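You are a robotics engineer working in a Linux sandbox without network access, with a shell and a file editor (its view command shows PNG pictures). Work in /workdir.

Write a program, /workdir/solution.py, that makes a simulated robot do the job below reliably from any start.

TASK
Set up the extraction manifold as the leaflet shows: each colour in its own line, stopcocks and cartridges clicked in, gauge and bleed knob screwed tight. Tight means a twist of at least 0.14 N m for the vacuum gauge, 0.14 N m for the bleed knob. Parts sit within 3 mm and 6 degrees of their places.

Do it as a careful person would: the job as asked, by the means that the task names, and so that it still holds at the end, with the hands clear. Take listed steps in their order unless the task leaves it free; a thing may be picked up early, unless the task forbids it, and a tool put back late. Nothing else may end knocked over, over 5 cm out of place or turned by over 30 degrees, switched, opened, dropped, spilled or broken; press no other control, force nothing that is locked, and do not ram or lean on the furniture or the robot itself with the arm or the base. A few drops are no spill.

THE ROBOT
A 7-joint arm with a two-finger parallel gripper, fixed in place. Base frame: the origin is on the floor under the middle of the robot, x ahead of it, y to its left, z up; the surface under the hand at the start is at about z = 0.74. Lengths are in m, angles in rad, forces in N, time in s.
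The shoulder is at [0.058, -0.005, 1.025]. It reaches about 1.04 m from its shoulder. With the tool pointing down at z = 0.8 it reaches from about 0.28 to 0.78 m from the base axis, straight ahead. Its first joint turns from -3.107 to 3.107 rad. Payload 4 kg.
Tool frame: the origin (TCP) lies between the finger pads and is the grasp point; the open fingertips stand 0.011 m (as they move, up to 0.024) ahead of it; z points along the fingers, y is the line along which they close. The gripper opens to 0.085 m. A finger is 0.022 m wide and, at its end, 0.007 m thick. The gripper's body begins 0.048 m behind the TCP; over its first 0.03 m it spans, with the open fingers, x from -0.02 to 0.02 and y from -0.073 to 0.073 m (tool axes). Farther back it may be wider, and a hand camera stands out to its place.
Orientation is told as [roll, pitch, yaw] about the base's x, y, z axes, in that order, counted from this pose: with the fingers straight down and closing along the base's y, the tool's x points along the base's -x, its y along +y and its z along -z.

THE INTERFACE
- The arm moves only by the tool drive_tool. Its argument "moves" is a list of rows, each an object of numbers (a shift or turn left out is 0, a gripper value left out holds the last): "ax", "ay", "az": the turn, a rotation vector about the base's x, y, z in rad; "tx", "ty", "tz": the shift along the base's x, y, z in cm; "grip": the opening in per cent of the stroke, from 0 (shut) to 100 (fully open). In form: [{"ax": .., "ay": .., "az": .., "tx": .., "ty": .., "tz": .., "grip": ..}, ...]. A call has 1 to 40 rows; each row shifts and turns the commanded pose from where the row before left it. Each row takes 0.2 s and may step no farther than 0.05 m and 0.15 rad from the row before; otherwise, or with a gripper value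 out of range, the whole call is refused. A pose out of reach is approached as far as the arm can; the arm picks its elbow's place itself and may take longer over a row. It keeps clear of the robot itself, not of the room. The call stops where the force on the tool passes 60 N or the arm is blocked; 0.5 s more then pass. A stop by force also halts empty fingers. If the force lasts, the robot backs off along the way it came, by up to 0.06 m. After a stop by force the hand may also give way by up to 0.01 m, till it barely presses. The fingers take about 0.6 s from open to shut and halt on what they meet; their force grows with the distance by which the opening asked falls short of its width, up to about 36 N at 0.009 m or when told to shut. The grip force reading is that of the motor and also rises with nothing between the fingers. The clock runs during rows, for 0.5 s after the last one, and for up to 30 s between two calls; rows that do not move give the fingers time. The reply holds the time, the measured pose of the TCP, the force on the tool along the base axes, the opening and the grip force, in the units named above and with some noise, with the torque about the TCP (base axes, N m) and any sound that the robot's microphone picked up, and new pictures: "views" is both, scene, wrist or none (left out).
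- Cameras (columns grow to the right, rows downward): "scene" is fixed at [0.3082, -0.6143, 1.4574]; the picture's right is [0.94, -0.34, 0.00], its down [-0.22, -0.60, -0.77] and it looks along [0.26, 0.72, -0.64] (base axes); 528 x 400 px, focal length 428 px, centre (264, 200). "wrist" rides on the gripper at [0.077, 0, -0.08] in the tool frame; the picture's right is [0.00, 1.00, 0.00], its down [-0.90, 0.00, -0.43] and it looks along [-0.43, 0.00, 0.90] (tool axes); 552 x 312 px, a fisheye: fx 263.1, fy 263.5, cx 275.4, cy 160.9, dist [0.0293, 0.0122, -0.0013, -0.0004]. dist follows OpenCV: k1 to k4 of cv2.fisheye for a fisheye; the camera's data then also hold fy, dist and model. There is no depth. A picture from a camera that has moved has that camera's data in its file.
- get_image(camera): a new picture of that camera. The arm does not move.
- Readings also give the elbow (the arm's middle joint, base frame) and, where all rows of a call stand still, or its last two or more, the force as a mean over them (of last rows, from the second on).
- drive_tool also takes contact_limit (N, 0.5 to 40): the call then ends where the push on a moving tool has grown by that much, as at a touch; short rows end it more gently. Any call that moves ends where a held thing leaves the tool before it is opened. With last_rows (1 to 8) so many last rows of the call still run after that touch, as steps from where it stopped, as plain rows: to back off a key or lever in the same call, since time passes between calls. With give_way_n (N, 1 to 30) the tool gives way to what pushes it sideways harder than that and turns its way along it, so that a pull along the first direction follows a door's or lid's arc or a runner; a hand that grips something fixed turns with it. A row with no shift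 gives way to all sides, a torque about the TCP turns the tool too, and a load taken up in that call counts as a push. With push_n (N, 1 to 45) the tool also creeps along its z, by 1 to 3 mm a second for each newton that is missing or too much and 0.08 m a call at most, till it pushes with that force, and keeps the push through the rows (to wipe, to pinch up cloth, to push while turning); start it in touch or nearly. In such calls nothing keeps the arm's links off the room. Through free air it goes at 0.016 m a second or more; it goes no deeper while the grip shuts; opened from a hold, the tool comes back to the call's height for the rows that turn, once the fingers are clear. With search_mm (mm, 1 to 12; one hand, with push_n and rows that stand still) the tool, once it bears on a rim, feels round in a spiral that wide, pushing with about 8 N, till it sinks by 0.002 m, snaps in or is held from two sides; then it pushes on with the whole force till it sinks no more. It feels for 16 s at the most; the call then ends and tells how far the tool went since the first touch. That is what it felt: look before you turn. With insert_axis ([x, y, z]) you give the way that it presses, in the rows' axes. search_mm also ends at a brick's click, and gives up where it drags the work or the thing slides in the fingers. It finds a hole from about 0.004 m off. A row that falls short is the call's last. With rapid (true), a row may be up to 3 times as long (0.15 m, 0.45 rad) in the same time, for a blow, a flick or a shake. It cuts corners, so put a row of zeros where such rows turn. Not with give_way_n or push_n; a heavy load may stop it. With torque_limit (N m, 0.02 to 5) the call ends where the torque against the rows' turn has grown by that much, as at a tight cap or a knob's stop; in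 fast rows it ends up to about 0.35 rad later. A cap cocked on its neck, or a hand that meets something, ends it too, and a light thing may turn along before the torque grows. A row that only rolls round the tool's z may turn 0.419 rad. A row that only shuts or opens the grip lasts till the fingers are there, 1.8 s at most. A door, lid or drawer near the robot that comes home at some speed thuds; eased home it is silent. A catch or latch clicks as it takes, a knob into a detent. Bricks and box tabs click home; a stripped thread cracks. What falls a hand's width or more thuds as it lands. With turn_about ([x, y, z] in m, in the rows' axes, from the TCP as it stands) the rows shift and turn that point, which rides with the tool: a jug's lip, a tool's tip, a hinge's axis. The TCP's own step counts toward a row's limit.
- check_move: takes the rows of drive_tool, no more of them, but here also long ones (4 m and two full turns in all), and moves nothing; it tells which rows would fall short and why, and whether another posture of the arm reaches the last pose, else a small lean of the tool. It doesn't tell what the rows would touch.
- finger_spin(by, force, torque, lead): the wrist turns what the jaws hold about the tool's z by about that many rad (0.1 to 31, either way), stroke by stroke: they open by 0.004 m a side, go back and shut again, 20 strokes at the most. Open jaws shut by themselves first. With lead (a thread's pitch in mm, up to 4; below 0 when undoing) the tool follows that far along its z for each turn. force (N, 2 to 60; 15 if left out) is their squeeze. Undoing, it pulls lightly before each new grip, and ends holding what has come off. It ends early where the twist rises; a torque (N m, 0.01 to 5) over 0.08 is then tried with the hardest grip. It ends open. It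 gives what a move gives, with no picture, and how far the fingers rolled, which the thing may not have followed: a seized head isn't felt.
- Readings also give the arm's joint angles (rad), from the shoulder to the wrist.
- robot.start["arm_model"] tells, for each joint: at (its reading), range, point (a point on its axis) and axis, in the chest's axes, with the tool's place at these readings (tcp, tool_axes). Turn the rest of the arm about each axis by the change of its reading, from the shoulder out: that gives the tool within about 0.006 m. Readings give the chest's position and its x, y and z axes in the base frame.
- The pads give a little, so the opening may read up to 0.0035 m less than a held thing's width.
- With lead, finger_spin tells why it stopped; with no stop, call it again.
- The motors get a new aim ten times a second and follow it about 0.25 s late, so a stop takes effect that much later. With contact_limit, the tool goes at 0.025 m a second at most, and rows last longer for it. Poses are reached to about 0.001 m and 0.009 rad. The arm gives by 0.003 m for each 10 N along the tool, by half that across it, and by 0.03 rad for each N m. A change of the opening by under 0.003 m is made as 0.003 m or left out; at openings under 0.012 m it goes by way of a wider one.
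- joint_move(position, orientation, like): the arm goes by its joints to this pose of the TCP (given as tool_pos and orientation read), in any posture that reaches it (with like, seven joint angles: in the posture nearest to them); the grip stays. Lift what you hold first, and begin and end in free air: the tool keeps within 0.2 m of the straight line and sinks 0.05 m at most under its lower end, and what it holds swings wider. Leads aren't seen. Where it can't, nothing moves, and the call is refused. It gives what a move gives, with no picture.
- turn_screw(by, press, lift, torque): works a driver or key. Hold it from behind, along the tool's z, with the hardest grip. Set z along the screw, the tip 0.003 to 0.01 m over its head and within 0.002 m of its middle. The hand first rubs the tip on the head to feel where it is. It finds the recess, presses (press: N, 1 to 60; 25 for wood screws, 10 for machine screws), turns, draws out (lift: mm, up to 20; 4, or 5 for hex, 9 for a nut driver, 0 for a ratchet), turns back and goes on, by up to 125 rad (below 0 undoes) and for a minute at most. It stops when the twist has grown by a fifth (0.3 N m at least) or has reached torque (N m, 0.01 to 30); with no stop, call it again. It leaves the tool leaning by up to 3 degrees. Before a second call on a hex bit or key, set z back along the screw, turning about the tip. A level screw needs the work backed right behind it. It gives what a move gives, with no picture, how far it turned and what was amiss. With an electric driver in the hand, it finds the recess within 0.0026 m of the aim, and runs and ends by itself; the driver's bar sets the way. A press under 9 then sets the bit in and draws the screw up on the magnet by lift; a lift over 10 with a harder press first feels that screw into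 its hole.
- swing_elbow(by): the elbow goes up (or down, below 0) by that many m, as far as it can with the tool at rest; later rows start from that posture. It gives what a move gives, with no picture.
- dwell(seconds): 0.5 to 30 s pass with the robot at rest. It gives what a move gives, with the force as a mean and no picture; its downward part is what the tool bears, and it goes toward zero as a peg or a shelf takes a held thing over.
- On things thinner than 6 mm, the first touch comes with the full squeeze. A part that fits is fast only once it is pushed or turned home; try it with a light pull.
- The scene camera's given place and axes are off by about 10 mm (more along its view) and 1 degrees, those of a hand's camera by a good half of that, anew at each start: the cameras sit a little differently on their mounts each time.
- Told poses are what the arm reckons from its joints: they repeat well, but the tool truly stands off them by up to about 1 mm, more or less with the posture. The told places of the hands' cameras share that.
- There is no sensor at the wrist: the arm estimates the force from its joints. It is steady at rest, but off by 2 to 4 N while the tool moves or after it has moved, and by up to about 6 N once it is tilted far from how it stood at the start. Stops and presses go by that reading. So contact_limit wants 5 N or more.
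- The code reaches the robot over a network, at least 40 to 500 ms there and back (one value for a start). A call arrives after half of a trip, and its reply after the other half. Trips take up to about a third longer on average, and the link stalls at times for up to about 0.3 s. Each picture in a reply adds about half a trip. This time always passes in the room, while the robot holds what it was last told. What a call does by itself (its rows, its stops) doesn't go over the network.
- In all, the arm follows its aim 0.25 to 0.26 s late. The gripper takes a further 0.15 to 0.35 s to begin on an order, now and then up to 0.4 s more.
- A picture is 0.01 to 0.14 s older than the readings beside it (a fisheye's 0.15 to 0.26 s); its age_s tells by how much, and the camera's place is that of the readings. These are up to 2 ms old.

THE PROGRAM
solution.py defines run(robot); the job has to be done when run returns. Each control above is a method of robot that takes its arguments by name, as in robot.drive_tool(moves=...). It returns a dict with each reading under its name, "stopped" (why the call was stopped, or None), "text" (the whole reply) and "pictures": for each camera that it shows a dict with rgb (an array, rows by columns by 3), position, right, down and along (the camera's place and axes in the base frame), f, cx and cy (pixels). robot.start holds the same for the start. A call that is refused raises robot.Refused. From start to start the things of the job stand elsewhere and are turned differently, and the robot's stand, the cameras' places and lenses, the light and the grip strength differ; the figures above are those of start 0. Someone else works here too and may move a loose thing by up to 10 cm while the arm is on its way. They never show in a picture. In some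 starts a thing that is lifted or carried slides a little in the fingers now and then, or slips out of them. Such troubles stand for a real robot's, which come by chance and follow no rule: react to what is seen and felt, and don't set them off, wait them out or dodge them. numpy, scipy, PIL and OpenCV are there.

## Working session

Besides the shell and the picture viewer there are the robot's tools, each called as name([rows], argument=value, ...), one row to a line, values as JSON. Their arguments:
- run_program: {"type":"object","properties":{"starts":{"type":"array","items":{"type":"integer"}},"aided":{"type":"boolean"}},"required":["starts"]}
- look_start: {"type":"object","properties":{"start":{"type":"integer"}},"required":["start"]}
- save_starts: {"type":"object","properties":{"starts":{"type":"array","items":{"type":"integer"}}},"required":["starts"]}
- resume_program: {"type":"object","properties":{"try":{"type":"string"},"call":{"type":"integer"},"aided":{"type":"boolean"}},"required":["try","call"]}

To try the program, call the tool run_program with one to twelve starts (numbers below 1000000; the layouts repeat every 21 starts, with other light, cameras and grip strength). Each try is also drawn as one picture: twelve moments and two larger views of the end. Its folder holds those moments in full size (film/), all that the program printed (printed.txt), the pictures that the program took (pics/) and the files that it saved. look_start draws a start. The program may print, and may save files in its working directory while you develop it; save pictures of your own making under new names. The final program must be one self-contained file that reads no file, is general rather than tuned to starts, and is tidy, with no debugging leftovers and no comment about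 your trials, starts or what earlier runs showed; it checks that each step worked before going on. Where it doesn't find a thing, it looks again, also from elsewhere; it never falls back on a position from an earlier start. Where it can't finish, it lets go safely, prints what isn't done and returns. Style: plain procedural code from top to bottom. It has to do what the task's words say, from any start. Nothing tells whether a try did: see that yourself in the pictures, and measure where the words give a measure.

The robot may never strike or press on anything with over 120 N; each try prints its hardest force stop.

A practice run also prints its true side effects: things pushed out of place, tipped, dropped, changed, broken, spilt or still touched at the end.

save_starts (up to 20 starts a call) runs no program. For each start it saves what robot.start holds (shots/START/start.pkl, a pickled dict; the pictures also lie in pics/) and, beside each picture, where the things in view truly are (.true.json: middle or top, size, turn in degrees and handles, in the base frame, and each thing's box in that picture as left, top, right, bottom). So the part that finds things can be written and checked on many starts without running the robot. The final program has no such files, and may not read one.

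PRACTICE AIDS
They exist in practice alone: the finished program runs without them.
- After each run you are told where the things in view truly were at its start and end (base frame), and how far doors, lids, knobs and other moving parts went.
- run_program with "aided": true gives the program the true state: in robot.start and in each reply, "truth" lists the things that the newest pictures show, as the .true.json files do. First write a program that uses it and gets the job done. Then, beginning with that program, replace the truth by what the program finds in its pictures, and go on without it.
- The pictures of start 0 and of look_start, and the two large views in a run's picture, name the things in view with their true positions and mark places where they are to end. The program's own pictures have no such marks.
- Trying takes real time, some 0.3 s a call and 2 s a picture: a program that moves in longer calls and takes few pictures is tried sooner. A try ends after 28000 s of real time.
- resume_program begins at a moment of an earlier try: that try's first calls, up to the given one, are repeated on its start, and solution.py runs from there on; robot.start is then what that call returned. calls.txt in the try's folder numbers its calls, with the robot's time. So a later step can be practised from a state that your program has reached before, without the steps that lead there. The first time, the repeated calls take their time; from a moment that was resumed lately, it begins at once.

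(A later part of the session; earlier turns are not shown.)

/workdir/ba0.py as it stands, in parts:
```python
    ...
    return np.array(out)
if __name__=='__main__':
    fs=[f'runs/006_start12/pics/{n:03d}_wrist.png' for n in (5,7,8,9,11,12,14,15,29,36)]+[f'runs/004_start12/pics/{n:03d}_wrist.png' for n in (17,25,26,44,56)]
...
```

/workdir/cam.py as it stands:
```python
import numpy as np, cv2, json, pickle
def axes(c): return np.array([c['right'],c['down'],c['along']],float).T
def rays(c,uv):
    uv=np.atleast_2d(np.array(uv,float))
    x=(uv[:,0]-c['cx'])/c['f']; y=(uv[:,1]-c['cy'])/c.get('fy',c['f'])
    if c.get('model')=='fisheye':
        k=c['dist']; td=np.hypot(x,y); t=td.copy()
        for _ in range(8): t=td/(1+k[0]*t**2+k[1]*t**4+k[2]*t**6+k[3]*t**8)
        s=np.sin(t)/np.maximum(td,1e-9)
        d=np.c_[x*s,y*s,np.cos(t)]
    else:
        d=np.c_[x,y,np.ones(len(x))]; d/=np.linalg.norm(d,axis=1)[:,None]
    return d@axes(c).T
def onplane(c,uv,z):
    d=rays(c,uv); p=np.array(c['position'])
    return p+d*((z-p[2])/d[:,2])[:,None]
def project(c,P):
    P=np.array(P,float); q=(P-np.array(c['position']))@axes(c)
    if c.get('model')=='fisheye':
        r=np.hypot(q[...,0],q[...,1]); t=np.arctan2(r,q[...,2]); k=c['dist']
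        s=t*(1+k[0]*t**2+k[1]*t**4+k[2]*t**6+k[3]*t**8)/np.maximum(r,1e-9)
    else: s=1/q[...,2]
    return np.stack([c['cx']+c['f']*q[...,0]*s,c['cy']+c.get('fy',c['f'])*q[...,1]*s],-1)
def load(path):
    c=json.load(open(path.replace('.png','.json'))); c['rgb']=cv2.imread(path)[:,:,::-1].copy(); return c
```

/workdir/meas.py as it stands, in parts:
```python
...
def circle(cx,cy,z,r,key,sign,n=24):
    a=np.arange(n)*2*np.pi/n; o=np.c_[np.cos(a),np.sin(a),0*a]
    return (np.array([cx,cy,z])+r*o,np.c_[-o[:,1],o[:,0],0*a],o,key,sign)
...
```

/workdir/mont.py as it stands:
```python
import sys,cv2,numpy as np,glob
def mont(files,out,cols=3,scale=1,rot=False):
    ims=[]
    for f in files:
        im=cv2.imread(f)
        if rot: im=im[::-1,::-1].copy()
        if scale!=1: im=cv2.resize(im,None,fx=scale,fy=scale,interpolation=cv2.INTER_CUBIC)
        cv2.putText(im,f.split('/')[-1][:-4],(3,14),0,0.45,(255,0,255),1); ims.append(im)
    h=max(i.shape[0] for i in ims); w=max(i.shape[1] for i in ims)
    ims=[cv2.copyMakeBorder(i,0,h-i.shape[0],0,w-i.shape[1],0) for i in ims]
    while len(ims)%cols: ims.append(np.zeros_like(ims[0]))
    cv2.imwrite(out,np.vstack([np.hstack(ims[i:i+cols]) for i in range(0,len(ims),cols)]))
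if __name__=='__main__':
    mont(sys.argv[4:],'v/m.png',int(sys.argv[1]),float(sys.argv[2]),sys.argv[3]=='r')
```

run_program(starts=[11,12,13,14,15,16,17,18,19], aided=true)

```text
start 11: the program ran to its end; ended at 33 s after 13 calls; force stops 0; side effects: none; picture: runs/017_start11/film.png
truly, at the start (base frame, m): glass vacuum chamber middle [0.589, 0.079, 0.794], turned -90.0 degrees; tube carrier middle [0.417, 0.364, 0.783], turned 75.0 degrees; chamber lid middle [0.372, 0.105, 0.76], turned -105.0 degrees; collection tube middle [0.624, 0.339, 0.784], turned -65.0 degrees; sample cup middle [0.37, -0.197, 0.764], turned 39.0 degrees; collection tube middle [0.585, 0.422, 0.784], turned -65.0 degrees; sample cup middle [0.499, -0.091, 0.764], turned 172.0 degrees; collection tube middle [0.644, 0.297, 0.784], turned -65.0 degrees; sample cup middle [0.665, -0.226, 0.764], turned 60.0 degrees; collection tube middle [0.605, 0.38, 0.784], turned -65.0 degrees; sample cup middle [0.621, -0.093, 0.764], turned -156.0 degrees; stopcock middle [0.5, 0.08, 0.746], turned 102.0 degrees; sorbent cartridge middle [0.601, 0.277, 0.779], turned -65.0 degrees; stopcock middle [0.677, -0.042, 0.746], turned -154.0 degrees; sorbent cartridge middle [0.581, 0.318, 0.779], turned -65.0 degrees; stopcock middle [0.448, -0.197, 0.746], turned 77.0 degrees
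truly, at the end (base frame, m): glass vacuum chamber middle [0.589, 0.079, 0.794], turned -90.0 degrees; tube carrier middle [0.417, 0.364, 0.783], turned 75.0 degrees; chamber lid middle [0.372, 0.105, 0.76], turned -105.0 degrees; collection tube middle [0.624, 0.339, 0.784], turned -65.0 degrees; sample cup middle [0.37, -0.197, 0.764], turned 39.0 degrees; collection tube middle [0.585, 0.422, 0.784], turned -65.0 degrees; sample cup middle [0.499, -0.091, 0.764], turned 172.0 degrees; collection tube middle [0.644, 0.297, 0.784], turned -65.0 degrees; sample cup middle [0.665, -0.226, 0.764], turned 60.0 degrees; collection tube middle [0.605, 0.38, 0.784], turned -65.0 degrees; sample cup middle [0.621, -0.093, 0.764], turned -156.0 degrees; stopcock middle [0.5, 0.08, 0.746], turned 102.0 degrees; sorbent cartridge middle [0.601, 0.277, 0.779], turned -65.0 degrees; stopcock middle [0.677, -0.042, 0.746], turned -154.0 degrees; sorbent cartridge middle [0.581, 0.318, 0.779], turned -65.0 degrees; stopcock middle [0.448, -0.197, 0.746], turned 77.0 degrees
[-0.438  0.208  0.785  1.826 -0.649  1.089  1.482] [-0.0003 -0.0001  0.0001]

start 12: the program ran to its end; ended at 38 s after 13 calls; force stops 0; side effects: none; picture: runs/017_start12/film.png
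truly, at the start (base frame, m): glass vacuum chamber middle [0.571, 0.087, 0.794], turned -87.0 degrees; tube carrier middle [0.388, 0.322, 0.783], turned -175.0 degrees; chamber lid middle [0.394, 0.138, 0.76], turned -106.0 degrees; collection tube middle [0.645, 0.336, 0.784], turned -84.0 degrees; sample cup middle [0.406, -0.2, 0.764], turned 138.0 degrees; collection tube middle [0.636, 0.428, 0.784], turned -84.0 degrees; sample cup middle [0.69, -0.212, 0.764], turned 96.0 degrees; collection tube middle [0.65, 0.291, 0.784], turned -84.0 degrees; sample cup middle [0.632, -0.33, 0.764], turned -104.0 degrees; collection tube middle [0.641, 0.382, 0.784], turned -84.0 degrees; sample cup middle [0.383, -0.312, 0.764], turned 156.0 degrees; stopcock middle [0.523, -0.257, 0.746], turned -150.0 degrees; sorbent cartridge middle [0.602, 0.286, 0.779], turned -84.0 degrees; stopcock middle [0.694, -0.089, 0.746], turned 36.0 degrees; sorbent cartridge middle [0.597, 0.332, 0.779], turned -84.0 degrees; stopcock middle [0.484, -0.268, 0.746], turned 55.0 degrees
truly, at the end (base frame, m): glass vacuum chamber middle [0.571, 0.087, 0.794], turned -87.0 degrees; tube carrier middle [0.388, 0.322, 0.783], turned -175.0 degrees; chamber lid middle [0.394, 0.138, 0.76], turned -106.0 degrees; collection tube middle [0.645, 0.336, 0.784], turned -84.0 degrees; sample cup middle [0.406, -0.2, 0.764], turned 138.0 degrees; collection tube middle [0.636, 0.428, 0.784], turned -84.0 degrees; sample cup middle [0.69, -0.212, 0.764], turned 96.0 degrees; collection tube middle [0.65, 0.291, 0.784], turned -84.0 degrees; sample cup middle [0.632, -0.33, 0.764], turned -104.0 degrees; collection tube middle [0.641, 0.382, 0.784], turned -84.0 degrees; sample cup middle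 [0.383, -0.312, 0.764], turned 156.0 degrees; stopcock middle [0.523, -0.257, 0.746], turned -150.0 degrees; sorbent cartridge middle [0.602, 0.286, 0.779], turned -84.0 degrees; stopcock middle [0.694, -0.089, 0.746], turned 36.0 degrees; sorbent cartridge middle [0.597, 0.332, 0.779], turned -84.0 degrees; stopcock middle [0.484, -0.268, 0.746], turned 55.0 degrees
[-0.412  0.211  0.815  1.824 -0.651  1.091  1.48 ] [-0.      0.0002 -0.0004]

start 13: the program ran to its end; ended at 35 s after 13 calls; force stops 0; side effects: none; picture: runs/017_start13/film.png
truly, at the start (base frame, m): glass vacuum chamber middle [0.589, 0.128, 0.794], turned -90.0 degrees; tube carrier middle [0.432, 0.437, 0.783], turned 145.0 degrees; chamber lid middle [0.447, 0.206, 0.76], turned -94.0 degrees; collection tube middle [0.642, 0.389, 0.784], turned -109.0 degrees; sample cup middle [0.441, -0.068, 0.764], turned 150.0 degrees; collection tube middle [0.671, 0.477, 0.784], turned -109.0 degrees; sample cup middle [0.684, -0.007, 0.764], turned -76.0 degrees; collection tube middle [0.627, 0.346, 0.784], turned -109.0 degrees; sample cup middle [0.56, -0.303, 0.764], turned -55.0 degrees; collection tube middle [0.656, 0.433, 0.784], turned -109.0 degrees; sample cup middle [0.499, -0.136, 0.764], turned 171.0 degrees; stopcock middle [0.707, -0.124, 0.746], turned 88.0 degrees; sorbent cartridge middle [0.581, 0.361, 0.779], turned -109.0 degrees; stopcock middle [0.694, 0.061, 0.746], turned 34.0 degrees; sorbent cartridge middle [0.596, 0.405, 0.779], turned -109.0 degrees; stopcock middle [0.484, 0.023, 0.746], turned 5.0 degrees
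truly, at the end (base frame, m): glass vacuum chamber middle [0.589, 0.128, 0.794], turned -90.0 degrees; tube carrier middle [0.432, 0.437, 0.783], turned 145.0 degrees; chamber lid middle [0.447, 0.206, 0.76], turned -94.0 degrees; collection tube middle [0.642, 0.389, 0.784], turned -109.0 degrees; sample cup middle [0.441, -0.068, 0.764], turned 150.0 degrees; collection tube middle [0.671, 0.477, 0.784], turned -109.0 degrees; sample cup middle [0.684, -0.007, 0.764], turned -76.0 degrees; collection tube middle [0.627, 0.346, 0.784], turned -109.0 degrees; sample cup middle [0.56, -0.303, 0.764], turned -55.0 degrees; collection tube middle [0.656, 0.433, 0.784], turned -109.0 degrees; sample cup middle [0.499, -0.136, 0.764], turned 171.0 degrees; stopcock middle [0.707, -0.124, 0.746], turned 88.0 degrees; sorbent cartridge middle [0.581, 0.361, 0.779], turned -109.0 degrees; stopcock middle [0.694, 0.061, 0.746], turned 34.0 degrees; sorbent cartridge middle [0.596, 0.405, 0.779], turned -109.0 degrees; stopcock middle [0.484, 0.023, 0.746], turned 5.0 degrees
[-0.405  0.218  0.831  1.822 -0.66   1.103  1.494] [-0.0002  0.0002 -0.0005]

start 14: the program ran to its end; ended at 33 s after 13 calls; force stops 0; side effects: none; picture: runs/017_start14/film.png
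truly, at the start (base frame, m): glass vacuum chamber middle [0.628, -0.003, 0.794], turned -92.0 degrees; tube carrier middle [0.378, 0.236, 0.783], turned 16.0 degrees; chamber lid middle [0.434, -0.015, 0.76], turned -90.0 degrees; collection tube middle [0.621, 0.231, 0.784], turned -96.0 degrees; sample cup middle [0.474, -0.33, 0.764], turned -94.0 degrees; collection tube middle [0.631, 0.323, 0.784], turned -96.0 degrees; sample cup middle [0.526, -0.087, 0.764], turned 93.0 degrees; collection tube middle [0.617, 0.185, 0.784], turned -96.0 degrees; sample cup middle [0.347, -0.159, 0.764], turned -126.0 degrees; collection tube middle [0.626, 0.277, 0.784], turned -96.0 degrees; sample cup middle [0.347, -0.291, 0.764], turned -168.0 degrees; stopcock middle [0.57, -0.362, 0.748], turned -102.0 degrees; sorbent cartridge middle [0.569, 0.191, 0.779], turned -96.0 degrees; stopcock middle [0.649, -0.22, 0.746], turned 111.0 degrees; sorbent cartridge middle [0.574, 0.236, 0.779], turned -96.0 degrees; stopcock middle [0.646, -0.183, 0.746], turned 135.0 degrees
truly, at the end (base frame, m): glass vacuum chamber middle [0.628, -0.003, 0.794], turned -92.0 degrees; tube carrier middle [0.378, 0.236, 0.783], turned 16.0 degrees; chamber lid middle [0.434, -0.015, 0.76], turned -90.0 degrees; collection tube middle [0.621, 0.231, 0.784], turned -96.0 degrees; sample cup middle [0.474, -0.33, 0.764], turned -94.0 degrees; collection tube middle [0.631, 0.323, 0.784], turned -96.0 degrees; sample cup middle [0.526, -0.087, 0.764], turned 93.0 degrees; collection tube middle [0.617, 0.185, 0.784], turned -96.0 degrees; sample cup middle [0.347, -0.159, 0.764], turned -126.0 degrees; collection tube middle [0.626, 0.277, 0.784], turned -96.0 degrees; sample cup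 middle [0.347, -0.291, 0.764], turned -168.0 degrees; stopcock middle [0.57, -0.362, 0.748], turned -102.0 degrees; sorbent cartridge middle [0.569, 0.191, 0.779], turned -96.0 degrees; stopcock middle [0.649, -0.22, 0.746], turned 111.0 degrees; sorbent cartridge middle [0.574, 0.236, 0.779], turned -96.0 degrees; stopcock middle [0.646, -0.183, 0.746], turned 135.0 degrees
[-0.421  0.213  0.805  1.822 -0.648  1.091  1.478] [ 0.0001  0.     -0.0006]

start 15: the program ran to its end; ended at 27 s after 13 calls; force stops 0; side effects: none; picture: runs/017_start15/film.png
truly, at the start (base frame, m): glass vacuum chamber middle [0.589, 0.079, 0.794], turned -90.0 degrees; tube carrier middle [0.492, 0.371, 0.783], turned 89.0 degrees; chamber lid middle [0.418, 0.088, 0.76], turned -96.0 degrees; collection tube middle [0.683, 0.35, 0.784], turned -70.0 degrees; sample cup middle [0.669, -0.197, 0.764], turned -26.0 degrees; collection tube middle [0.652, 0.436, 0.784], turned -70.0 degrees; sample cup middle [0.345, -0.077, 0.764], turned 59.0 degrees; collection tube middle [0.699, 0.307, 0.784], turned -70.0 degrees; sample cup middle [0.414, -0.194, 0.764], turned 8.0 degrees; collection tube middle [0.667, 0.393, 0.784], turned -70.0 degrees; sample cup middle [0.595, -0.33, 0.754], turned 3.0 degrees; stopcock middle [0.679, 0.109, 0.746], turned -165.0 degrees; sorbent cartridge middle [0.654, 0.29, 0.779], turned -70.0 degrees; stopcock middle [0.505, -0.271, 0.746], turned 9.0 degrees; sorbent cartridge middle [0.638, 0.333, 0.779], turned -70.0 degrees; stopcock middle [0.501, -0.303, 0.746], turned 54.0 degrees
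truly, at the end (base frame, m): glass vacuum chamber middle [0.589, 0.079, 0.794], turned -90.0 degrees; tube carrier middle [0.492, 0.371, 0.783], turned 89.0 degrees; chamber lid middle [0.418, 0.088, 0.76], turned -96.0 degrees; collection tube middle [0.683, 0.35, 0.784], turned -70.0 degrees; sample cup middle [0.669, -0.197, 0.764], turned -26.0 degrees; collection tube middle [0.652, 0.436, 0.784], turned -70.0 degrees; sample cup middle [0.345, -0.077, 0.764], turned 59.0 degrees; collection tube middle [0.699, 0.307, 0.784], turned -70.0 degrees; sample cup middle [0.414, -0.194, 0.764], turned 8.0 degrees; collection tube middle [0.667, 0.393, 0.784], turned -70.0 degrees; sample cup middle [0.595, -0.33, 0.754], turned 3.0 degrees; stopcock middle [0.679, 0.109, 0.746], turned -165.0 degrees; sorbent cartridge middle [0.654, 0.29, 0.779], turned -70.0 degrees; stopcock middle [0.505, -0.271, 0.746], turned 9.0 degrees; sorbent cartridge middle [0.638, 0.333, 0.779], turned -70.0 degrees; stopcock middle [0.501, -0.303, 0.746], turned 54.0 degrees
[-0.44   0.208  0.784  1.826 -0.649  1.087  1.491] [-0.0004 -0.0003  0.0002]

start 16: the program ran to its end; ended at 26 s after 13 calls; force stops 0; side effects: none; picture: runs/017_start16/film.png
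truly, at the start (base frame, m): glass vacuum chamber middle [0.59, 0.061, 0.794], turned -92.0 degrees; tube carrier middle [0.387, 0.322, 0.783], turned 157.0 degrees; chamber lid middle [0.391, 0.027, 0.76], turned 175.0 degrees; collection tube middle [0.661, 0.339, 0.784], turned -62.0 degrees; sample cup middle [0.394, -0.351, 0.764], turned 58.0 degrees; collection tube middle [0.617, 0.42, 0.784], turned -62.0 degrees; sample cup middle [0.58, -0.131, 0.764], turned 16.0 degrees; collection tube middle [0.683, 0.299, 0.784], turned -62.0 degrees; sample cup middle [0.318, -0.133, 0.764], turned 72.0 degrees; collection tube middle [0.639, 0.38, 0.784], turned -62.0 degrees; sample cup middle [0.661, -0.427, 0.764], turned 143.0 degrees; stopcock middle [0.467, -0.341, 0.746], turned 158.0 degrees; sorbent cartridge middle [0.641, 0.276, 0.779], turned -62.0 degrees; stopcock middle [0.462, -0.192, 0.746], turned 77.0 degrees; sorbent cartridge middle [0.619, 0.316, 0.779], turned -62.0 degrees; stopcock middle [0.438, -0.272, 0.746], turned 85.0 degrees
truly, at the end (base frame, m): glass vacuum chamber middle [0.59, 0.061, 0.794], turned -92.0 degrees; tube carrier middle [0.387, 0.322, 0.783], turned 157.0 degrees; chamber lid middle [0.391, 0.027, 0.76], turned 175.0 degrees; collection tube middle [0.661, 0.339, 0.784], turned -62.0 degrees; sample cup middle [0.394, -0.351, 0.764], turned 58.0 degrees; collection tube middle [0.617, 0.42, 0.784], turned -62.0 degrees; sample cup middle [0.58, -0.131, 0.764], turned 16.0 degrees; collection tube middle [0.683, 0.299, 0.784], turned -62.0 degrees; sample cup middle [0.318, -0.133, 0.764], turned 72.0 degrees; collection tube middle [0.639, 0.38, 0.784], turned -62.0 degrees; sample cup middle [0.661,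 -0.427, 0.764], turned 143.0 degrees; stopcock middle [0.467, -0.341, 0.746], turned 158.0 degrees; sorbent cartridge middle [0.641, 0.276, 0.779], turned -62.0 degrees; stopcock middle [0.462, -0.192, 0.746], turned 77.0 degrees; sorbent cartridge middle [0.619, 0.316, 0.779], turned -62.0 degrees; stopcock middle [0.438, -0.272, 0.746], turned 85.0 degrees
[-0.463  0.202  0.749  1.824 -0.635  1.08   1.477] [0.0002 0.0005 0.0005]

start 17: the program ran to its end; ended at 23 s after 13 calls; force stops 10, the hardest at 72 N; side effects: none; picture: runs/017_start17/film.png
truly, at the start (base frame, m): glass vacuum chamber middle [0.589, -0.122, 0.794], turned -90.0 degrees; tube carrier middle [0.55, 0.177, 0.783], turned 107.0 degrees; chamber lid middle [0.383, -0.218, 0.76], turned 154.0 degrees; collection tube middle [0.739, 0.133, 0.784], turned -116.0 degrees; sample cup middle [0.696, -0.112, 0.764], turned -166.0 degrees; collection tube middle [0.779, 0.215, 0.784], turned -116.0 degrees; sample cup middle [0.666, -0.508, 0.764], turned 67.0 degrees; collection tube middle [0.719, 0.091, 0.784], turned -116.0 degrees; sample cup middle [0.426, -0.518, 0.764], turned -133.0 degrees; collection tube middle [0.759, 0.174, 0.784], turned -116.0 degrees; sample cup middle [0.68, -0.317, 0.764], turned 0.0 degrees; stopcock middle [0.498, -0.401, 0.746], turned -35.0 degrees; sorbent cartridge middle [0.675, 0.112, 0.779], turned -116.0 degrees; stopcock middle [0.609, -0.345, 0.77], turned -74.0 degrees; sorbent cartridge middle [0.695, 0.153, 0.779], turned -116.0 degrees; stopcock middle [0.643, -0.301, 0.746], turned -33.0 degrees
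truly, at the end (base frame, m): glass vacuum chamber middle [0.589, -0.122, 0.794], turned -90.0 degrees; tube carrier middle [0.55, 0.177, 0.783], turned 107.0 degrees; chamber lid middle [0.383, -0.218, 0.76], turned 154.0 degrees; collection tube middle [0.739, 0.133, 0.784], turned -116.0 degrees; sample cup middle [0.696, -0.112, 0.764], turned -166.0 degrees; collection tube middle [0.779, 0.215, 0.784], turned -116.0 degrees; sample cup middle [0.666, -0.508, 0.764], turned 67.0 degrees; collection tube middle [0.719, 0.091, 0.784], turned -116.0 degrees; sample cup middle [0.426, -0.518, 0.764], turned -133.0 degrees; collection tube middle [0.759, 0.174, 0.784], turned -116.0 degrees; sample cup middle [0.68, -0.317, 0.764], turned 0.0 degrees; stopcock middle [0.498, -0.401, 0.746], turned -35.0 degrees; sorbent cartridge middle [0.675, 0.112, 0.779], turned -116.0 degrees; stopcock middle [0.609, -0.345, 0.77], turned -74.0 degrees; sorbent cartridge middle [0.695, 0.153, 0.779], turned -116.0 degrees; stopcock middle [0.643, -0.301, 0.746], turned -33.0 degrees
[ 1.047 -0.415  1.868  1.822 -0.007  0.927  0.881] [-0.0022  0.0033 -0.0018]

start 18: the program ran to its end; ended at 25 s after 13 calls; force stops 10, the hardest at 86 N; side effects: none; picture: runs/017_start18/film.png
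truly, at the start (base frame, m): glass vacuum chamber middle [0.764, 0.147, 0.794], turned -85.0 degrees; tube carrier middle [0.399, 0.196, 0.783], turned -169.0 degrees; chamber lid middle [0.478, -0.008, 0.76], turned -100.0 degrees; collection tube middle [0.633, 0.173, 0.784], turned -90.0 degrees; sample cup middle [0.357, -0.361, 0.764], turned -40.0 degrees; collection tube middle [0.633, 0.265, 0.784], turned -90.0 degrees; sample cup middle [0.484, -0.402, 0.764], turned -5.0 degrees; collection tube middle [0.634, 0.127, 0.784], turned -90.0 degrees; sample cup middle [0.631, -0.236, 0.764], turned -173.0 degrees; collection tube middle [0.633, 0.219, 0.784], turned -90.0 degrees; sample cup middle [0.494, -0.19, 0.764], turned -9.0 degrees; stopcock middle [0.65, -0.555, 0.746], turned 78.0 degrees; sorbent cartridge middle [0.586, 0.127, 0.779], turned -90.0 degrees; stopcock middle [0.48, -0.46, 0.746], turned 16.0 degrees; sorbent cartridge middle [0.585, 0.173, 0.779], turned -90.0 degrees; stopcock middle [0.664, -0.469, 0.746], turned -12.0 degrees
truly, at the end (base frame, m): glass vacuum chamber middle [0.764, 0.147, 0.794], turned -85.0 degrees; tube carrier middle [0.399, 0.196, 0.783], turned -169.0 degrees; chamber lid middle [0.478, -0.008, 0.76], turned -100.0 degrees; collection tube middle [0.633, 0.173, 0.784], turned -90.0 degrees; sample cup middle [0.357, -0.361, 0.764], turned -40.0 degrees; collection tube middle [0.633, 0.265, 0.784], turned -90.0 degrees; sample cup middle [0.484, -0.402, 0.764], turned -5.0 degrees; collection tube middle [0.634, 0.127, 0.784], turned -90.0 degrees; sample cup middle [0.631, -0.236, 0.764], turned -173.0 degrees; collection tube middle [0.633, 0.219, 0.784], turned -90.0 degrees; sample cup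 middle [0.494, -0.19, 0.764], turned -9.0 degrees; stopcock middle [0.65, -0.555, 0.746], turned 78.0 degrees; sorbent cartridge middle [0.586, 0.127, 0.779], turned -90.0 degrees; stopcock middle [0.48, -0.46, 0.746], turned 16.0 degrees; sorbent cartridge middle [0.585, 0.173, 0.779], turned -90.0 degrees; stopcock middle [0.664, -0.469, 0.746], turned -12.0 degrees
[ 1.121 -0.344  1.998  1.817 -0.101  0.92   0.983] [ 0.0017 -0.0008 -0.0008]

start 19: the program ran to its end; ended at 37 s after 13 calls; force stops 0; side effects: none; picture: runs/017_start19/film.png
truly, at the start (base frame, m): glass vacuum chamber middle [0.619, 0.036, 0.794], turned -91.0 degrees; tube carrier middle [0.784, 0.293, 0.783], turned 101.0 degrees; chamber lid middle [0.385, 0.065, 0.76], turned 176.0 degrees; collection tube middle [0.578, 0.312, 0.784], turned -71.0 degrees; sample cup middle [0.669, -0.194, 0.77], turned 48.0 degrees; collection tube middle [0.548, 0.399, 0.784], turned -71.0 degrees; sample cup middle [0.327, -0.327, 0.764], turned -94.0 degrees; collection tube middle [0.593, 0.269, 0.784], turned -71.0 degrees; sample cup middle [0.514, -0.235, 0.764], turned 121.0 degrees; collection tube middle [0.563, 0.356, 0.784], turned -71.0 degrees; sample cup middle [0.494, -0.293, 0.764], turned 51.0 degrees; stopcock middle [0.346, -0.062, 0.746], turned 152.0 degrees; sorbent cartridge middle [0.548, 0.253, 0.779], turned -71.0 degrees; stopcock middle [0.453, -0.215, 0.746], turned 114.0 degrees; sorbent cartridge middle [0.533, 0.296, 0.779], turned -71.0 degrees; stopcock middle [0.491, -0.056, 0.746], turned 61.0 degrees
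truly, at the end (base frame, m): glass vacuum chamber middle [0.619, 0.036, 0.794], turned -91.0 degrees; tube carrier middle [0.784, 0.293, 0.783], turned 101.0 degrees; chamber lid middle [0.385, 0.065, 0.76], turned 176.0 degrees; collection tube middle [0.578, 0.312, 0.784], turned -71.0 degrees; sample cup middle [0.669, -0.194, 0.77], turned 48.0 degrees; collection tube middle [0.548, 0.399, 0.784], turned -71.0 degrees; sample cup middle [0.327, -0.327, 0.764], turned -94.0 degrees; collection tube middle [0.593, 0.269, 0.784], turned -71.0 degrees; sample cup middle [0.514, -0.235, 0.764], turned 121.0 degrees; collection tube middle [0.563, 0.356, 0.784], turned -71.0 degrees; sample cup middle [0.494, -0.293, 0.764], turned 51.0 degrees; stopcock middle [0.346, -0.062, 0.746], turned 152.0 degrees; sorbent cartridge middle [0.548, 0.253, 0.779], turned -71.0 degrees; stopcock middle [0.453, -0.215, 0.746], turned 114.0 degrees; sorbent cartridge middle [0.533, 0.296, 0.779], turned -71.0 degrees; stopcock middle [0.491, -0.056, 0.746], turned 61.0 degrees
[-0.452  0.208  0.771  1.826 -0.649  1.089  1.494] [-0.0006  0.0002 -0.0003]
```

```bash
cd /workdir; ls runs/016_start0 runs/016_start0/pics; python3 mont.py 3 1 n $(ls runs/016_start0/pics/*wrist.png | tail -12)
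```

```text
runs/016_start0:
calls.txt
film
film.png
pics
printed.txt
solution.py
truth.json

runs/016_start0/pics:
000_scene.json
000_scene.png
000_wrist.json
000_wrist.png
003_wrist.json
003_wrist.png
004_wrist.json
004_wrist.png
005_wrist.json
005_wrist.png
006_wrist.json
006_wrist.png
008_wrist.json
008_wrist.png
009_wrist.json
009_wrist.png
010_wrist.json
010_wrist.png
012_wrist.json
012_wrist.png
013_wrist.json
013_wrist.png
014_wrist.json
014_wrist.png
016_wrist.json
016_wrist.png
017_wrist.json
017_wrist.png
```

View /workdir/v/m.png

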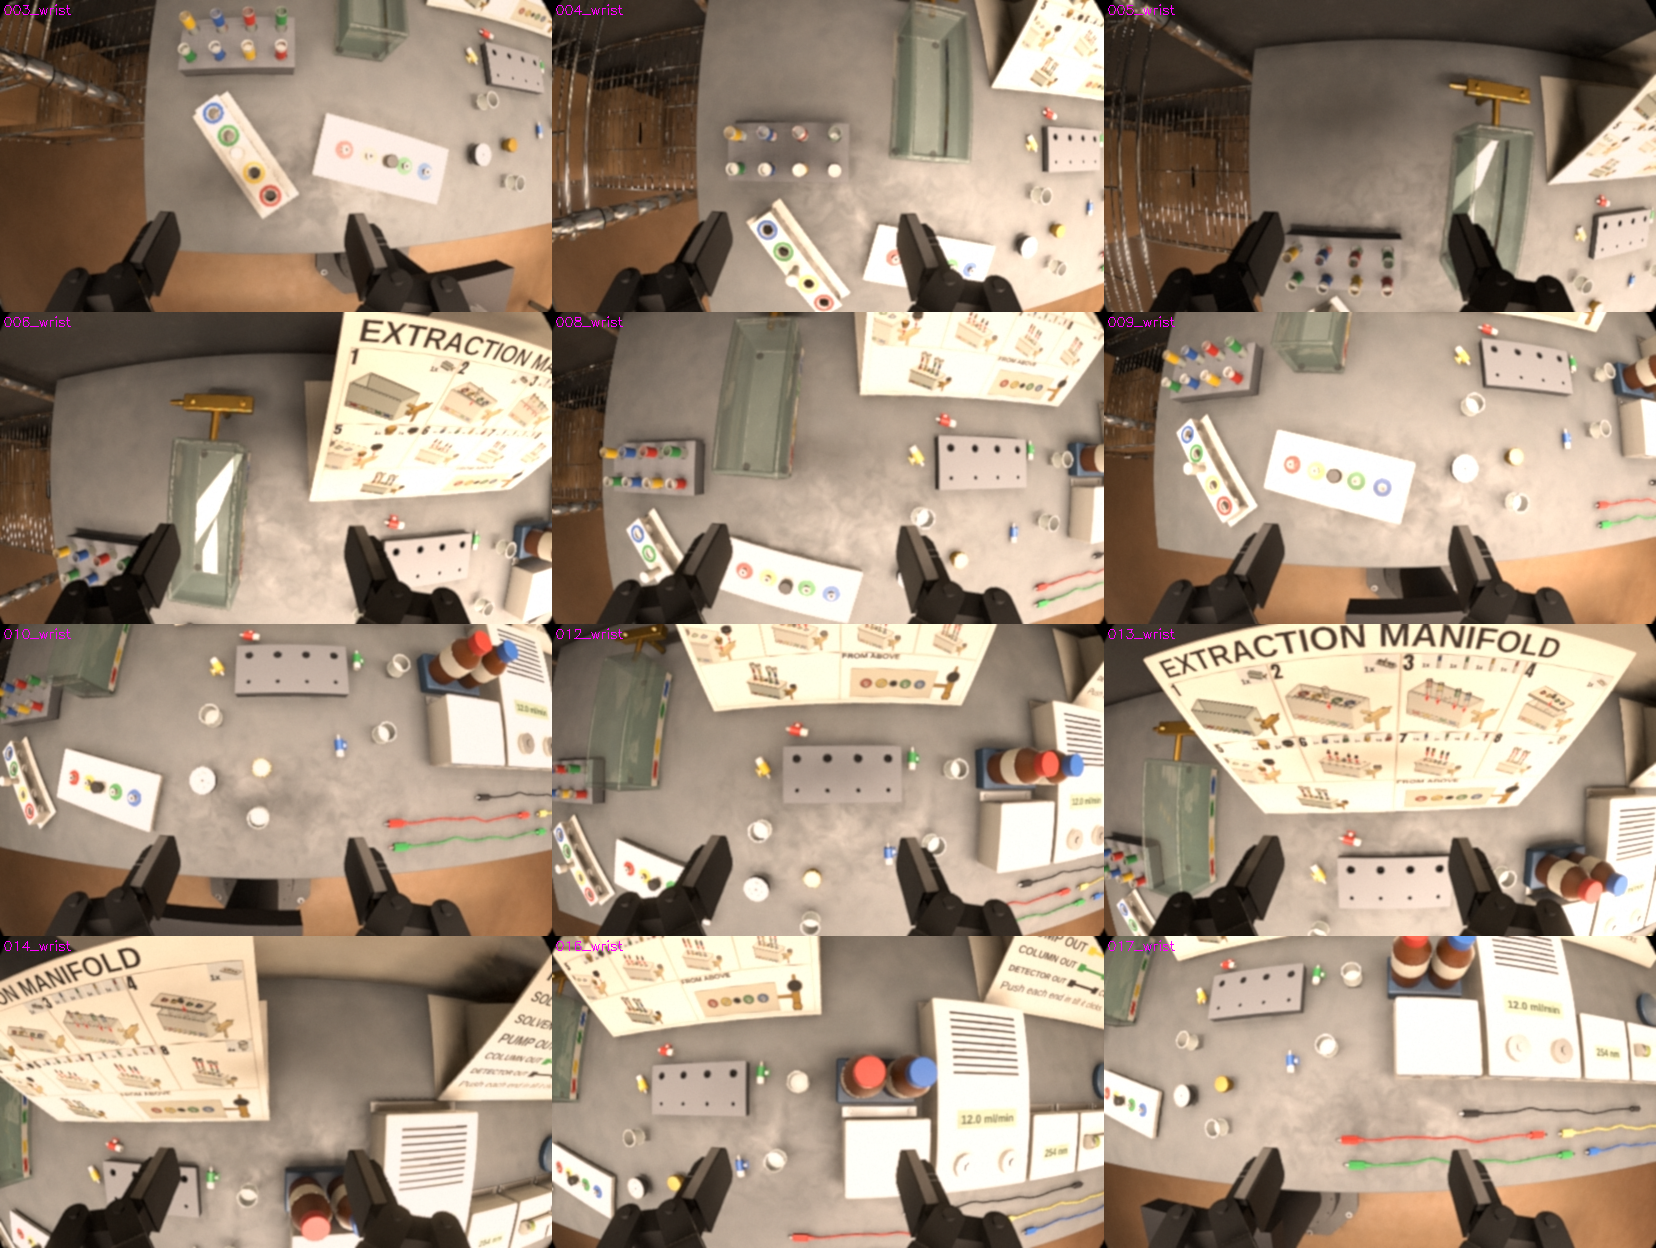

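View /workdir/runs/017_start17/film.png

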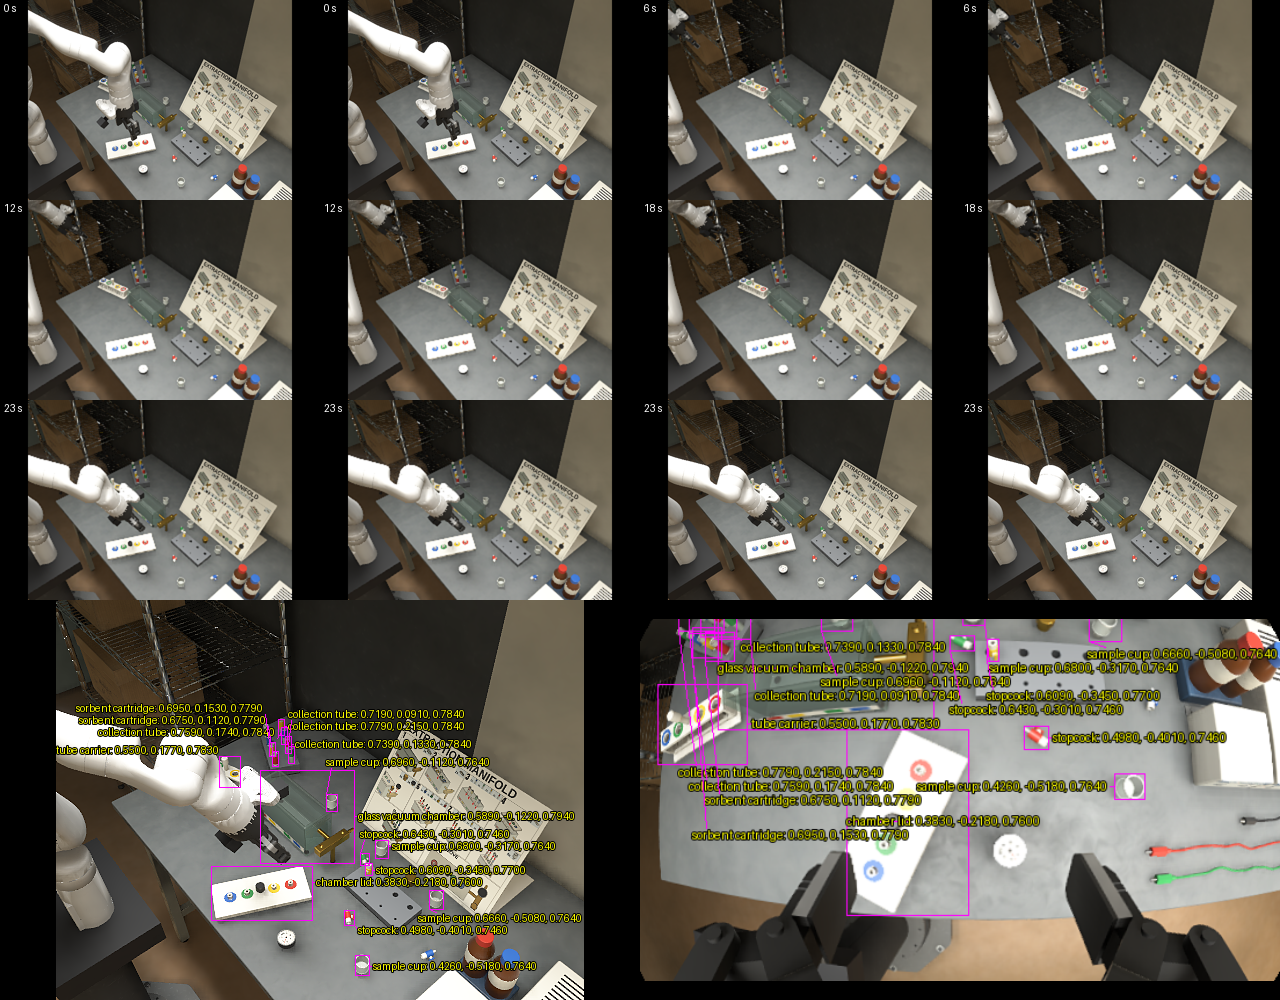

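```bash
cd /workdir && python3 - <<'E'
import pickle,numpy as np
for s in range(20):
    d=pickle.load(open(f'shots/{s}/start.pkl','rb')); c=d['pictures']['scene']; w=d['pictures']['wrist']
    print(s,d['tool_pos'],d['orientation'],np.round(d['joint angles'],2),np.round(c['position'],2),round(c['f']),round(w['f'],1),round(w['cx'],1),round(w['cy'],1),d['chest position'])
E
python3 mont.py 4 0.85 n $(for s in $(seq 0 19); do ls shots/$s/pics/*wrist.png; done)
```

```text
0 [0.4379, 0.139, 1.0374] [-0.005, -0.002, 0.007] [-0.38  0.42 -1.07  1.58  0.38  1.36  2.41] [ 0.31 -0.61  1.46] 428 263.1 275.4 160.9 [-0.0, 0.0001, 1.0248]
1 [0.4553, -0.0637, 1.1233] [0.0, 0.0, -0.001] [ 0.13  0.21  0.38  1.39 -0.08  1.56 -2.9 ] [ 0.01 -0.59  1.45] 522 263.1 275.4 160.9 [-0.0002, 0.0002, 1.0247]
2 [0.3521, -0.2962, 1.1022] [-0.002, 0.002, -0.002] [-0.62  0.24  0.24  1.4  -0.05  1.5  -2.29] [-0.06  0.64  1.95] 550 263.1 275.4 160.9 [-0.0001, 0.0, 1.0248]
3 [0.3958, 0.233, 1.1189] [0.0, 0.002, 0.0] [ 0.44  0.24 -0.22  1.36  0.05  1.55  2.49] [ 0.15 -0.49  1.59] 381 263.1 275.4 160.9 [-0.0001, -0.0002, 1.0248]
4 [0.4277, 0.1982, 1.0359] [0.0, 0.0, 0.0] [ 0.01  0.35 -0.67  1.55  0.22  1.32  2.44] [ 0.11 -0.95  1.55] 550 263.1 275.4 160.9 [0.0, -0.0001, 1.0246]
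5 [0.4583, -0.1883, 1.0432] [0.0, -0.001, 0.0] [ 0.    0.36  0.65  1.49 -0.22  1.36 -2.48] [-0.16 -0.85  1.6 ] 550 263.1 275.4 160.9 [0.0001, -0.0, 1.0247]
6 [0.4033, -0.2209, 1.1277] [0.0, 0.0, 0.0] [-0.25  0.23  0.43  1.35 -0.09  1.58 -2.47] [0.24 0.66 1.6 ] 384 263.1 275.4 160.9 [-0.0001, -0.0001, 1.0248]
7 [0.4914, -0.2302, 1.0334] [-0.002, 0.003, -0.002] [-0.13  0.48  0.59  1.34 -0.26  1.4  -2.43] [-0.07  0.59  1.67] 528 263.1 275.4 160.9 [-0.0001, -0.0001, 1.0249]
8 [0.474, -0.2662, 1.0308] [-0.002, 0.0, -0.001] [-0.23  0.48  0.56  1.34 -0.25  1.4  -2.36] [0.1  0.46 1.66] 404 263.1 275.4 160.9 [0.0001, -0.0001, 1.0247]
9 [0.4856, 0.2437, 1.0246] [0.0, 0.0, 0.0] [ 0.23  0.5  -0.48  1.33  0.22  1.37  2.44] [ 0.   -0.55  1.42] 486 263.1 275.4 160.9 [-0.0, 0.0001, 1.0249]
10 [0.4703, 0.2714, 1.0339] [0.0, 0.002, 0.0] [ 0.4   0.47 -0.29  1.3   0.13  1.39  2.45] [ 0.02 -1.15  1.95] 550 263.1 275.4 160.9 [-0.0001, 0.0001, 1.0248]
11 [0.4413, 0.13, 1.1254] [0.0, -0.002, 0.0] [-0.23  0.29 -0.78  1.35  0.21  1.58  2.62] [ 0.17 -0.74  1.49] 514 263.1 275.4 160.9 [0.0001, 0.0001, 1.0249]
12 [0.3846, 0.2341, 1.1156] [0.0, 0.0, 0.002] [ 0.48  0.21 -0.18  1.4   0.04  1.53  2.48] [ 0.15 -0.95  1.67] 550 263.1 275.4 160.9 [0.0, 0.0, 1.0247]
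13 [0.4557, -0.0611, 1.0482] [0.0, -0.002, -0.002] [ 2.07 -0.8   1.39  1.62  0.79  1.67  2.48] [0.02 0.62 1.57] 440 263.1 275.4 160.9 [-0.0002, 0.0002, 1.0249]
14 [0.4768, 0.2605, 1.0779] [0.0, -0.002, 0.0] [ 0.4   0.45 -0.26  1.19  0.12  1.52  2.49] [ 0.04 -0.67  1.93] 550 263.1 275.4 160.9 [0.0001, -0.0001, 1.0249]
15 [0.4755, -0.2637, 1.0678] [0.0, -0.002, 0.0] [-0.23  0.47  0.57  1.24 -0.25  1.5  -2.37] [0.22 0.24 1.79] 544 263.1 275.4 160.9 [0.0002, -0.0, 1.0247]
16 [0.2967, -0.2316, 1.1226] [0.0, 0.0, 0.0] [-0.76  0.04  0.02  1.57  0.    1.53 -2.36] [-0.19  0.69  1.87] 550 263.1 275.4 160.9 [-0.0001, 0.0001, 1.0248]
17 [0.3079, -0.3413, 1.0463] [0.0, -0.002, 0.0] [-0.92  0.28  0.03  1.53 -0.01  1.34 -2.19] [-0.   -0.92  1.81] 550 263.1 275.4 160.9 [0.0001, 0.0, 1.0249]
18 [0.3739, -0.2196, 1.1291] [0.0, 0.0, 0.0] [-0.24  0.17  0.47  1.42 -0.08  1.57 -2.44] [0.12 0.36 1.66] 430 263.1 275.4 160.9 [0.0001, 0.0, 1.0246]
19 [0.4553, 0.0638, 1.0582] [0.0, 0.0, -0.003] [-0.6   0.42 -1.12  1.54  0.38  1.42  2.6 ] [ 0.25 -0.72  1.47] 445 263.1 275.4 160.9 [-0.0001, 0.0001, 1.0246]
```

View /workdir/v/m.png

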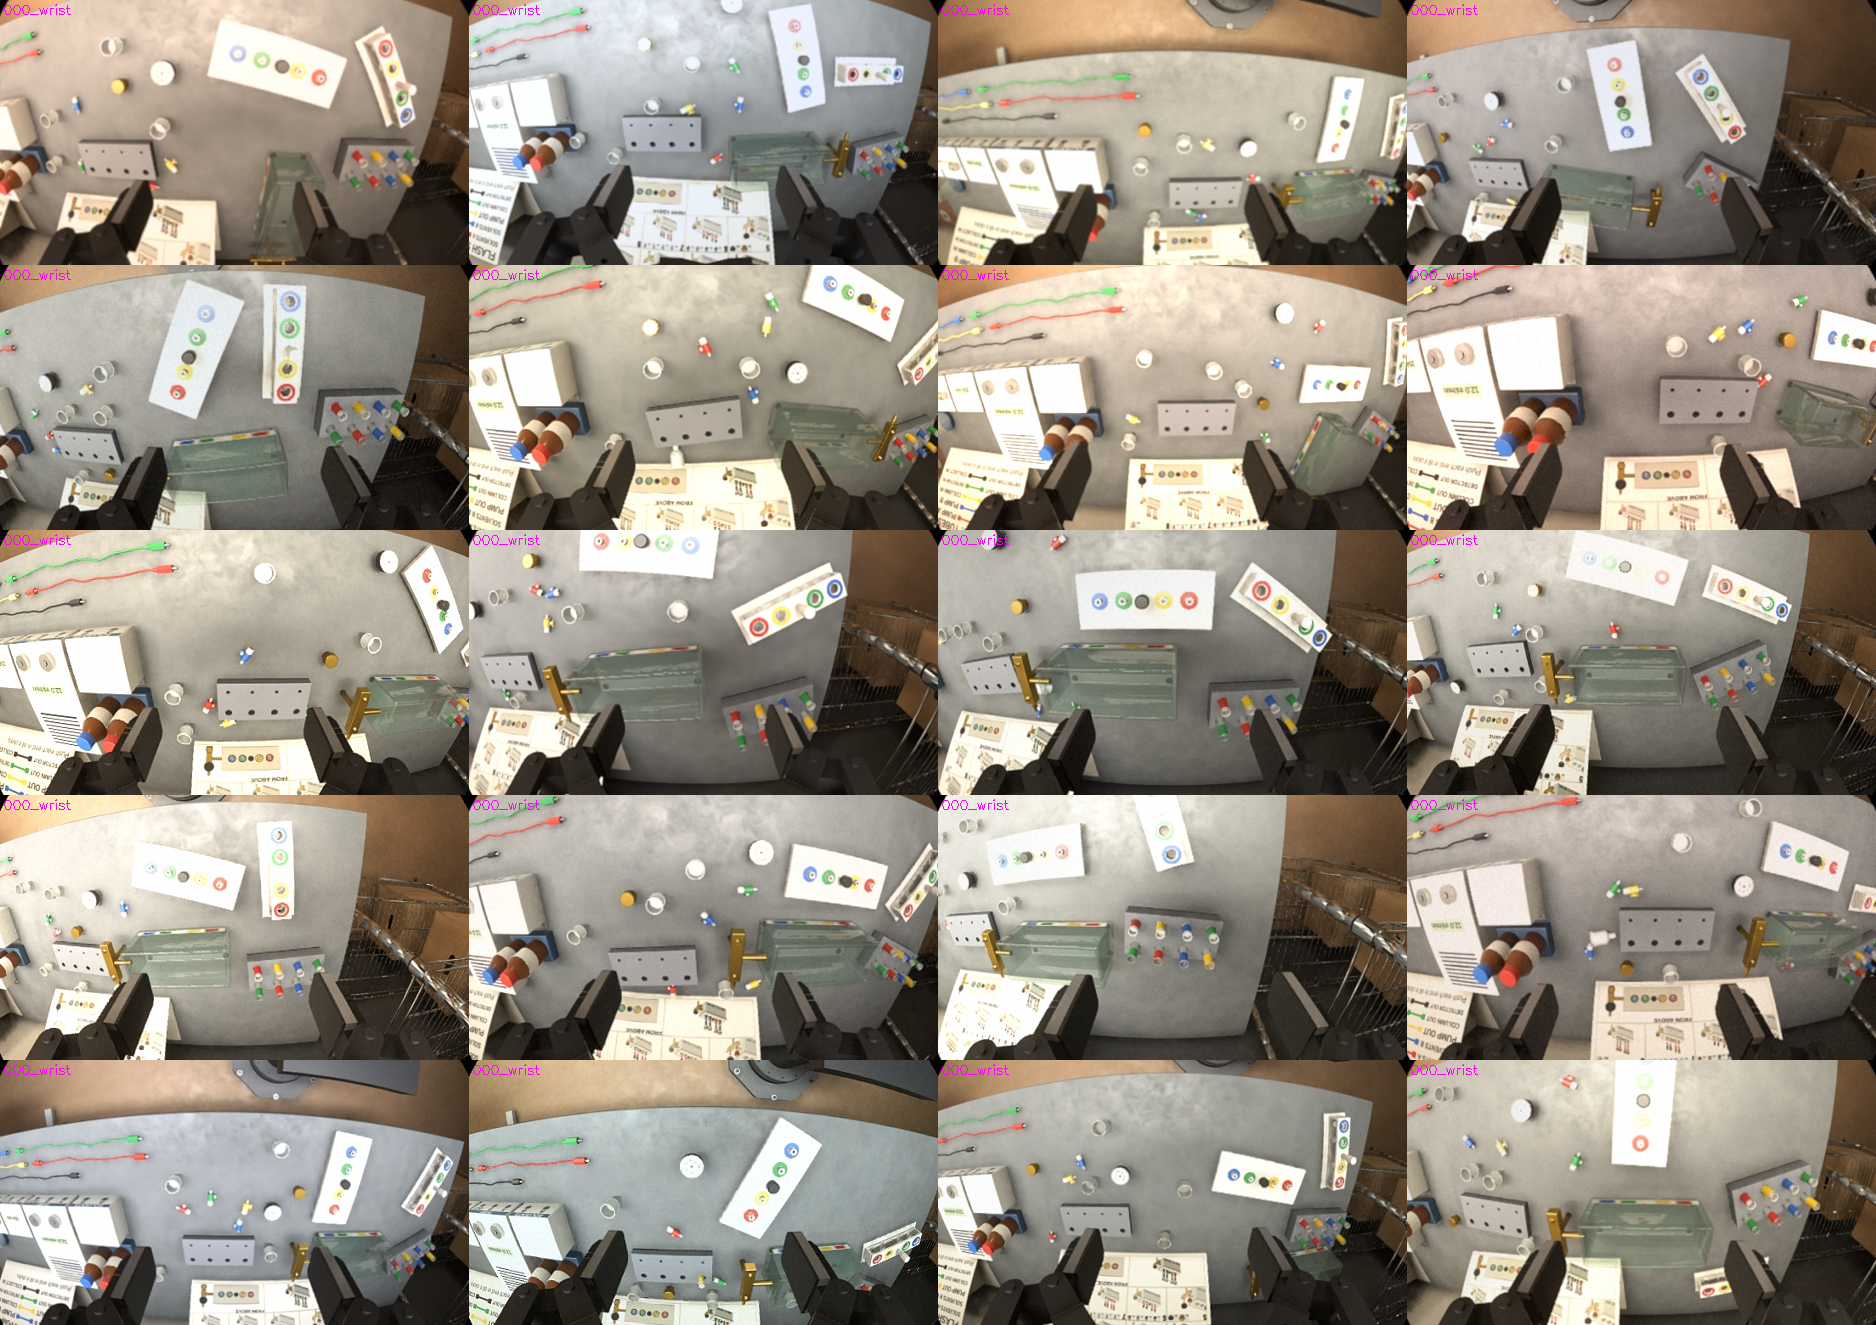

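```bash
cd /workdir; cat > mos.py <<'E'
from cam import *
import glob,sys
def views(s):
    d=glob.glob(f'runs/01[67]_start{s}')[0]
    return [load(f) for f in sorted(glob.glob(d+'/pics/*wrist.png'))]
def mosaic(cs,z=0.74,res=0.002,xr=(0.15,1.05),yr=(-0.75,0.75)):
    xs=np.arange(xr[1],xr[0],-res); ys=np.arange(yr[1],yr[0],-res)
    P=np.stack(np.broadcast_arrays(xs[:,None],ys[None],z),-1); acc=0; W=0
    for c in cs:
        uv=project(c,P).astype(np.float32); u,v=uv[...,0],uv[...,1]
        ok=(u>5)&(u<546)&(v>2)&(v<309)&~((v>200)&(abs(abs(u-272)-165)<90))&(v<285)
        d=np.linalg.norm((P-c['position'])[...,:2],axis=-1); w=ok*np.exp(-d/0.012)+1e-30
        acc=acc+cv2.remap(c['rgb'],u,v,cv2.INTER_LINEAR)*(w*ok)[...,None]; W=W+w
    im=(acc/W[...,None]).astype(np.uint8)[:,:,::-1].copy()
    for x in np.arange(0.2,1.01,0.1):
        for y in np.arange(-0.7,0.71,0.1): cv2.circle(im,(int((yr[1]-y)/res),int((xr[1]-x)/res)),2 if abs(y)<1e-6 or abs(x-.5)<1e-6 else 1,(255,0,255),-1)
    t=np.linspace(-1.2,1.2,100); cv2.polylines(im,[np.c_[(yr[1]-.77*np.sin(t))/res,(xr[1]-.77*np.cos(t))/res].astype(np.int32)],0,(255,255,0),1)
    return im
if __name__=='__main__':
    ims=[]
    for s in map(int,sys.argv[1:]):
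        im=mosaic(views(s),res=0.0024); cv2.putText(im,str(s),(5,25),0,0.9,(0,255,255),2); ims.append(im)
    while len(ims)%3: ims.append(ims[0]*0)
    cv2.imwrite('v/m.png',np.vstack([np.hstack(ims[i:i+3]) for i in range(0,len(ims),3)]))
E
python3 mos.py 0 1 2 3 4 5 6 7 8 9 10 11
```

```text
(no output)
```

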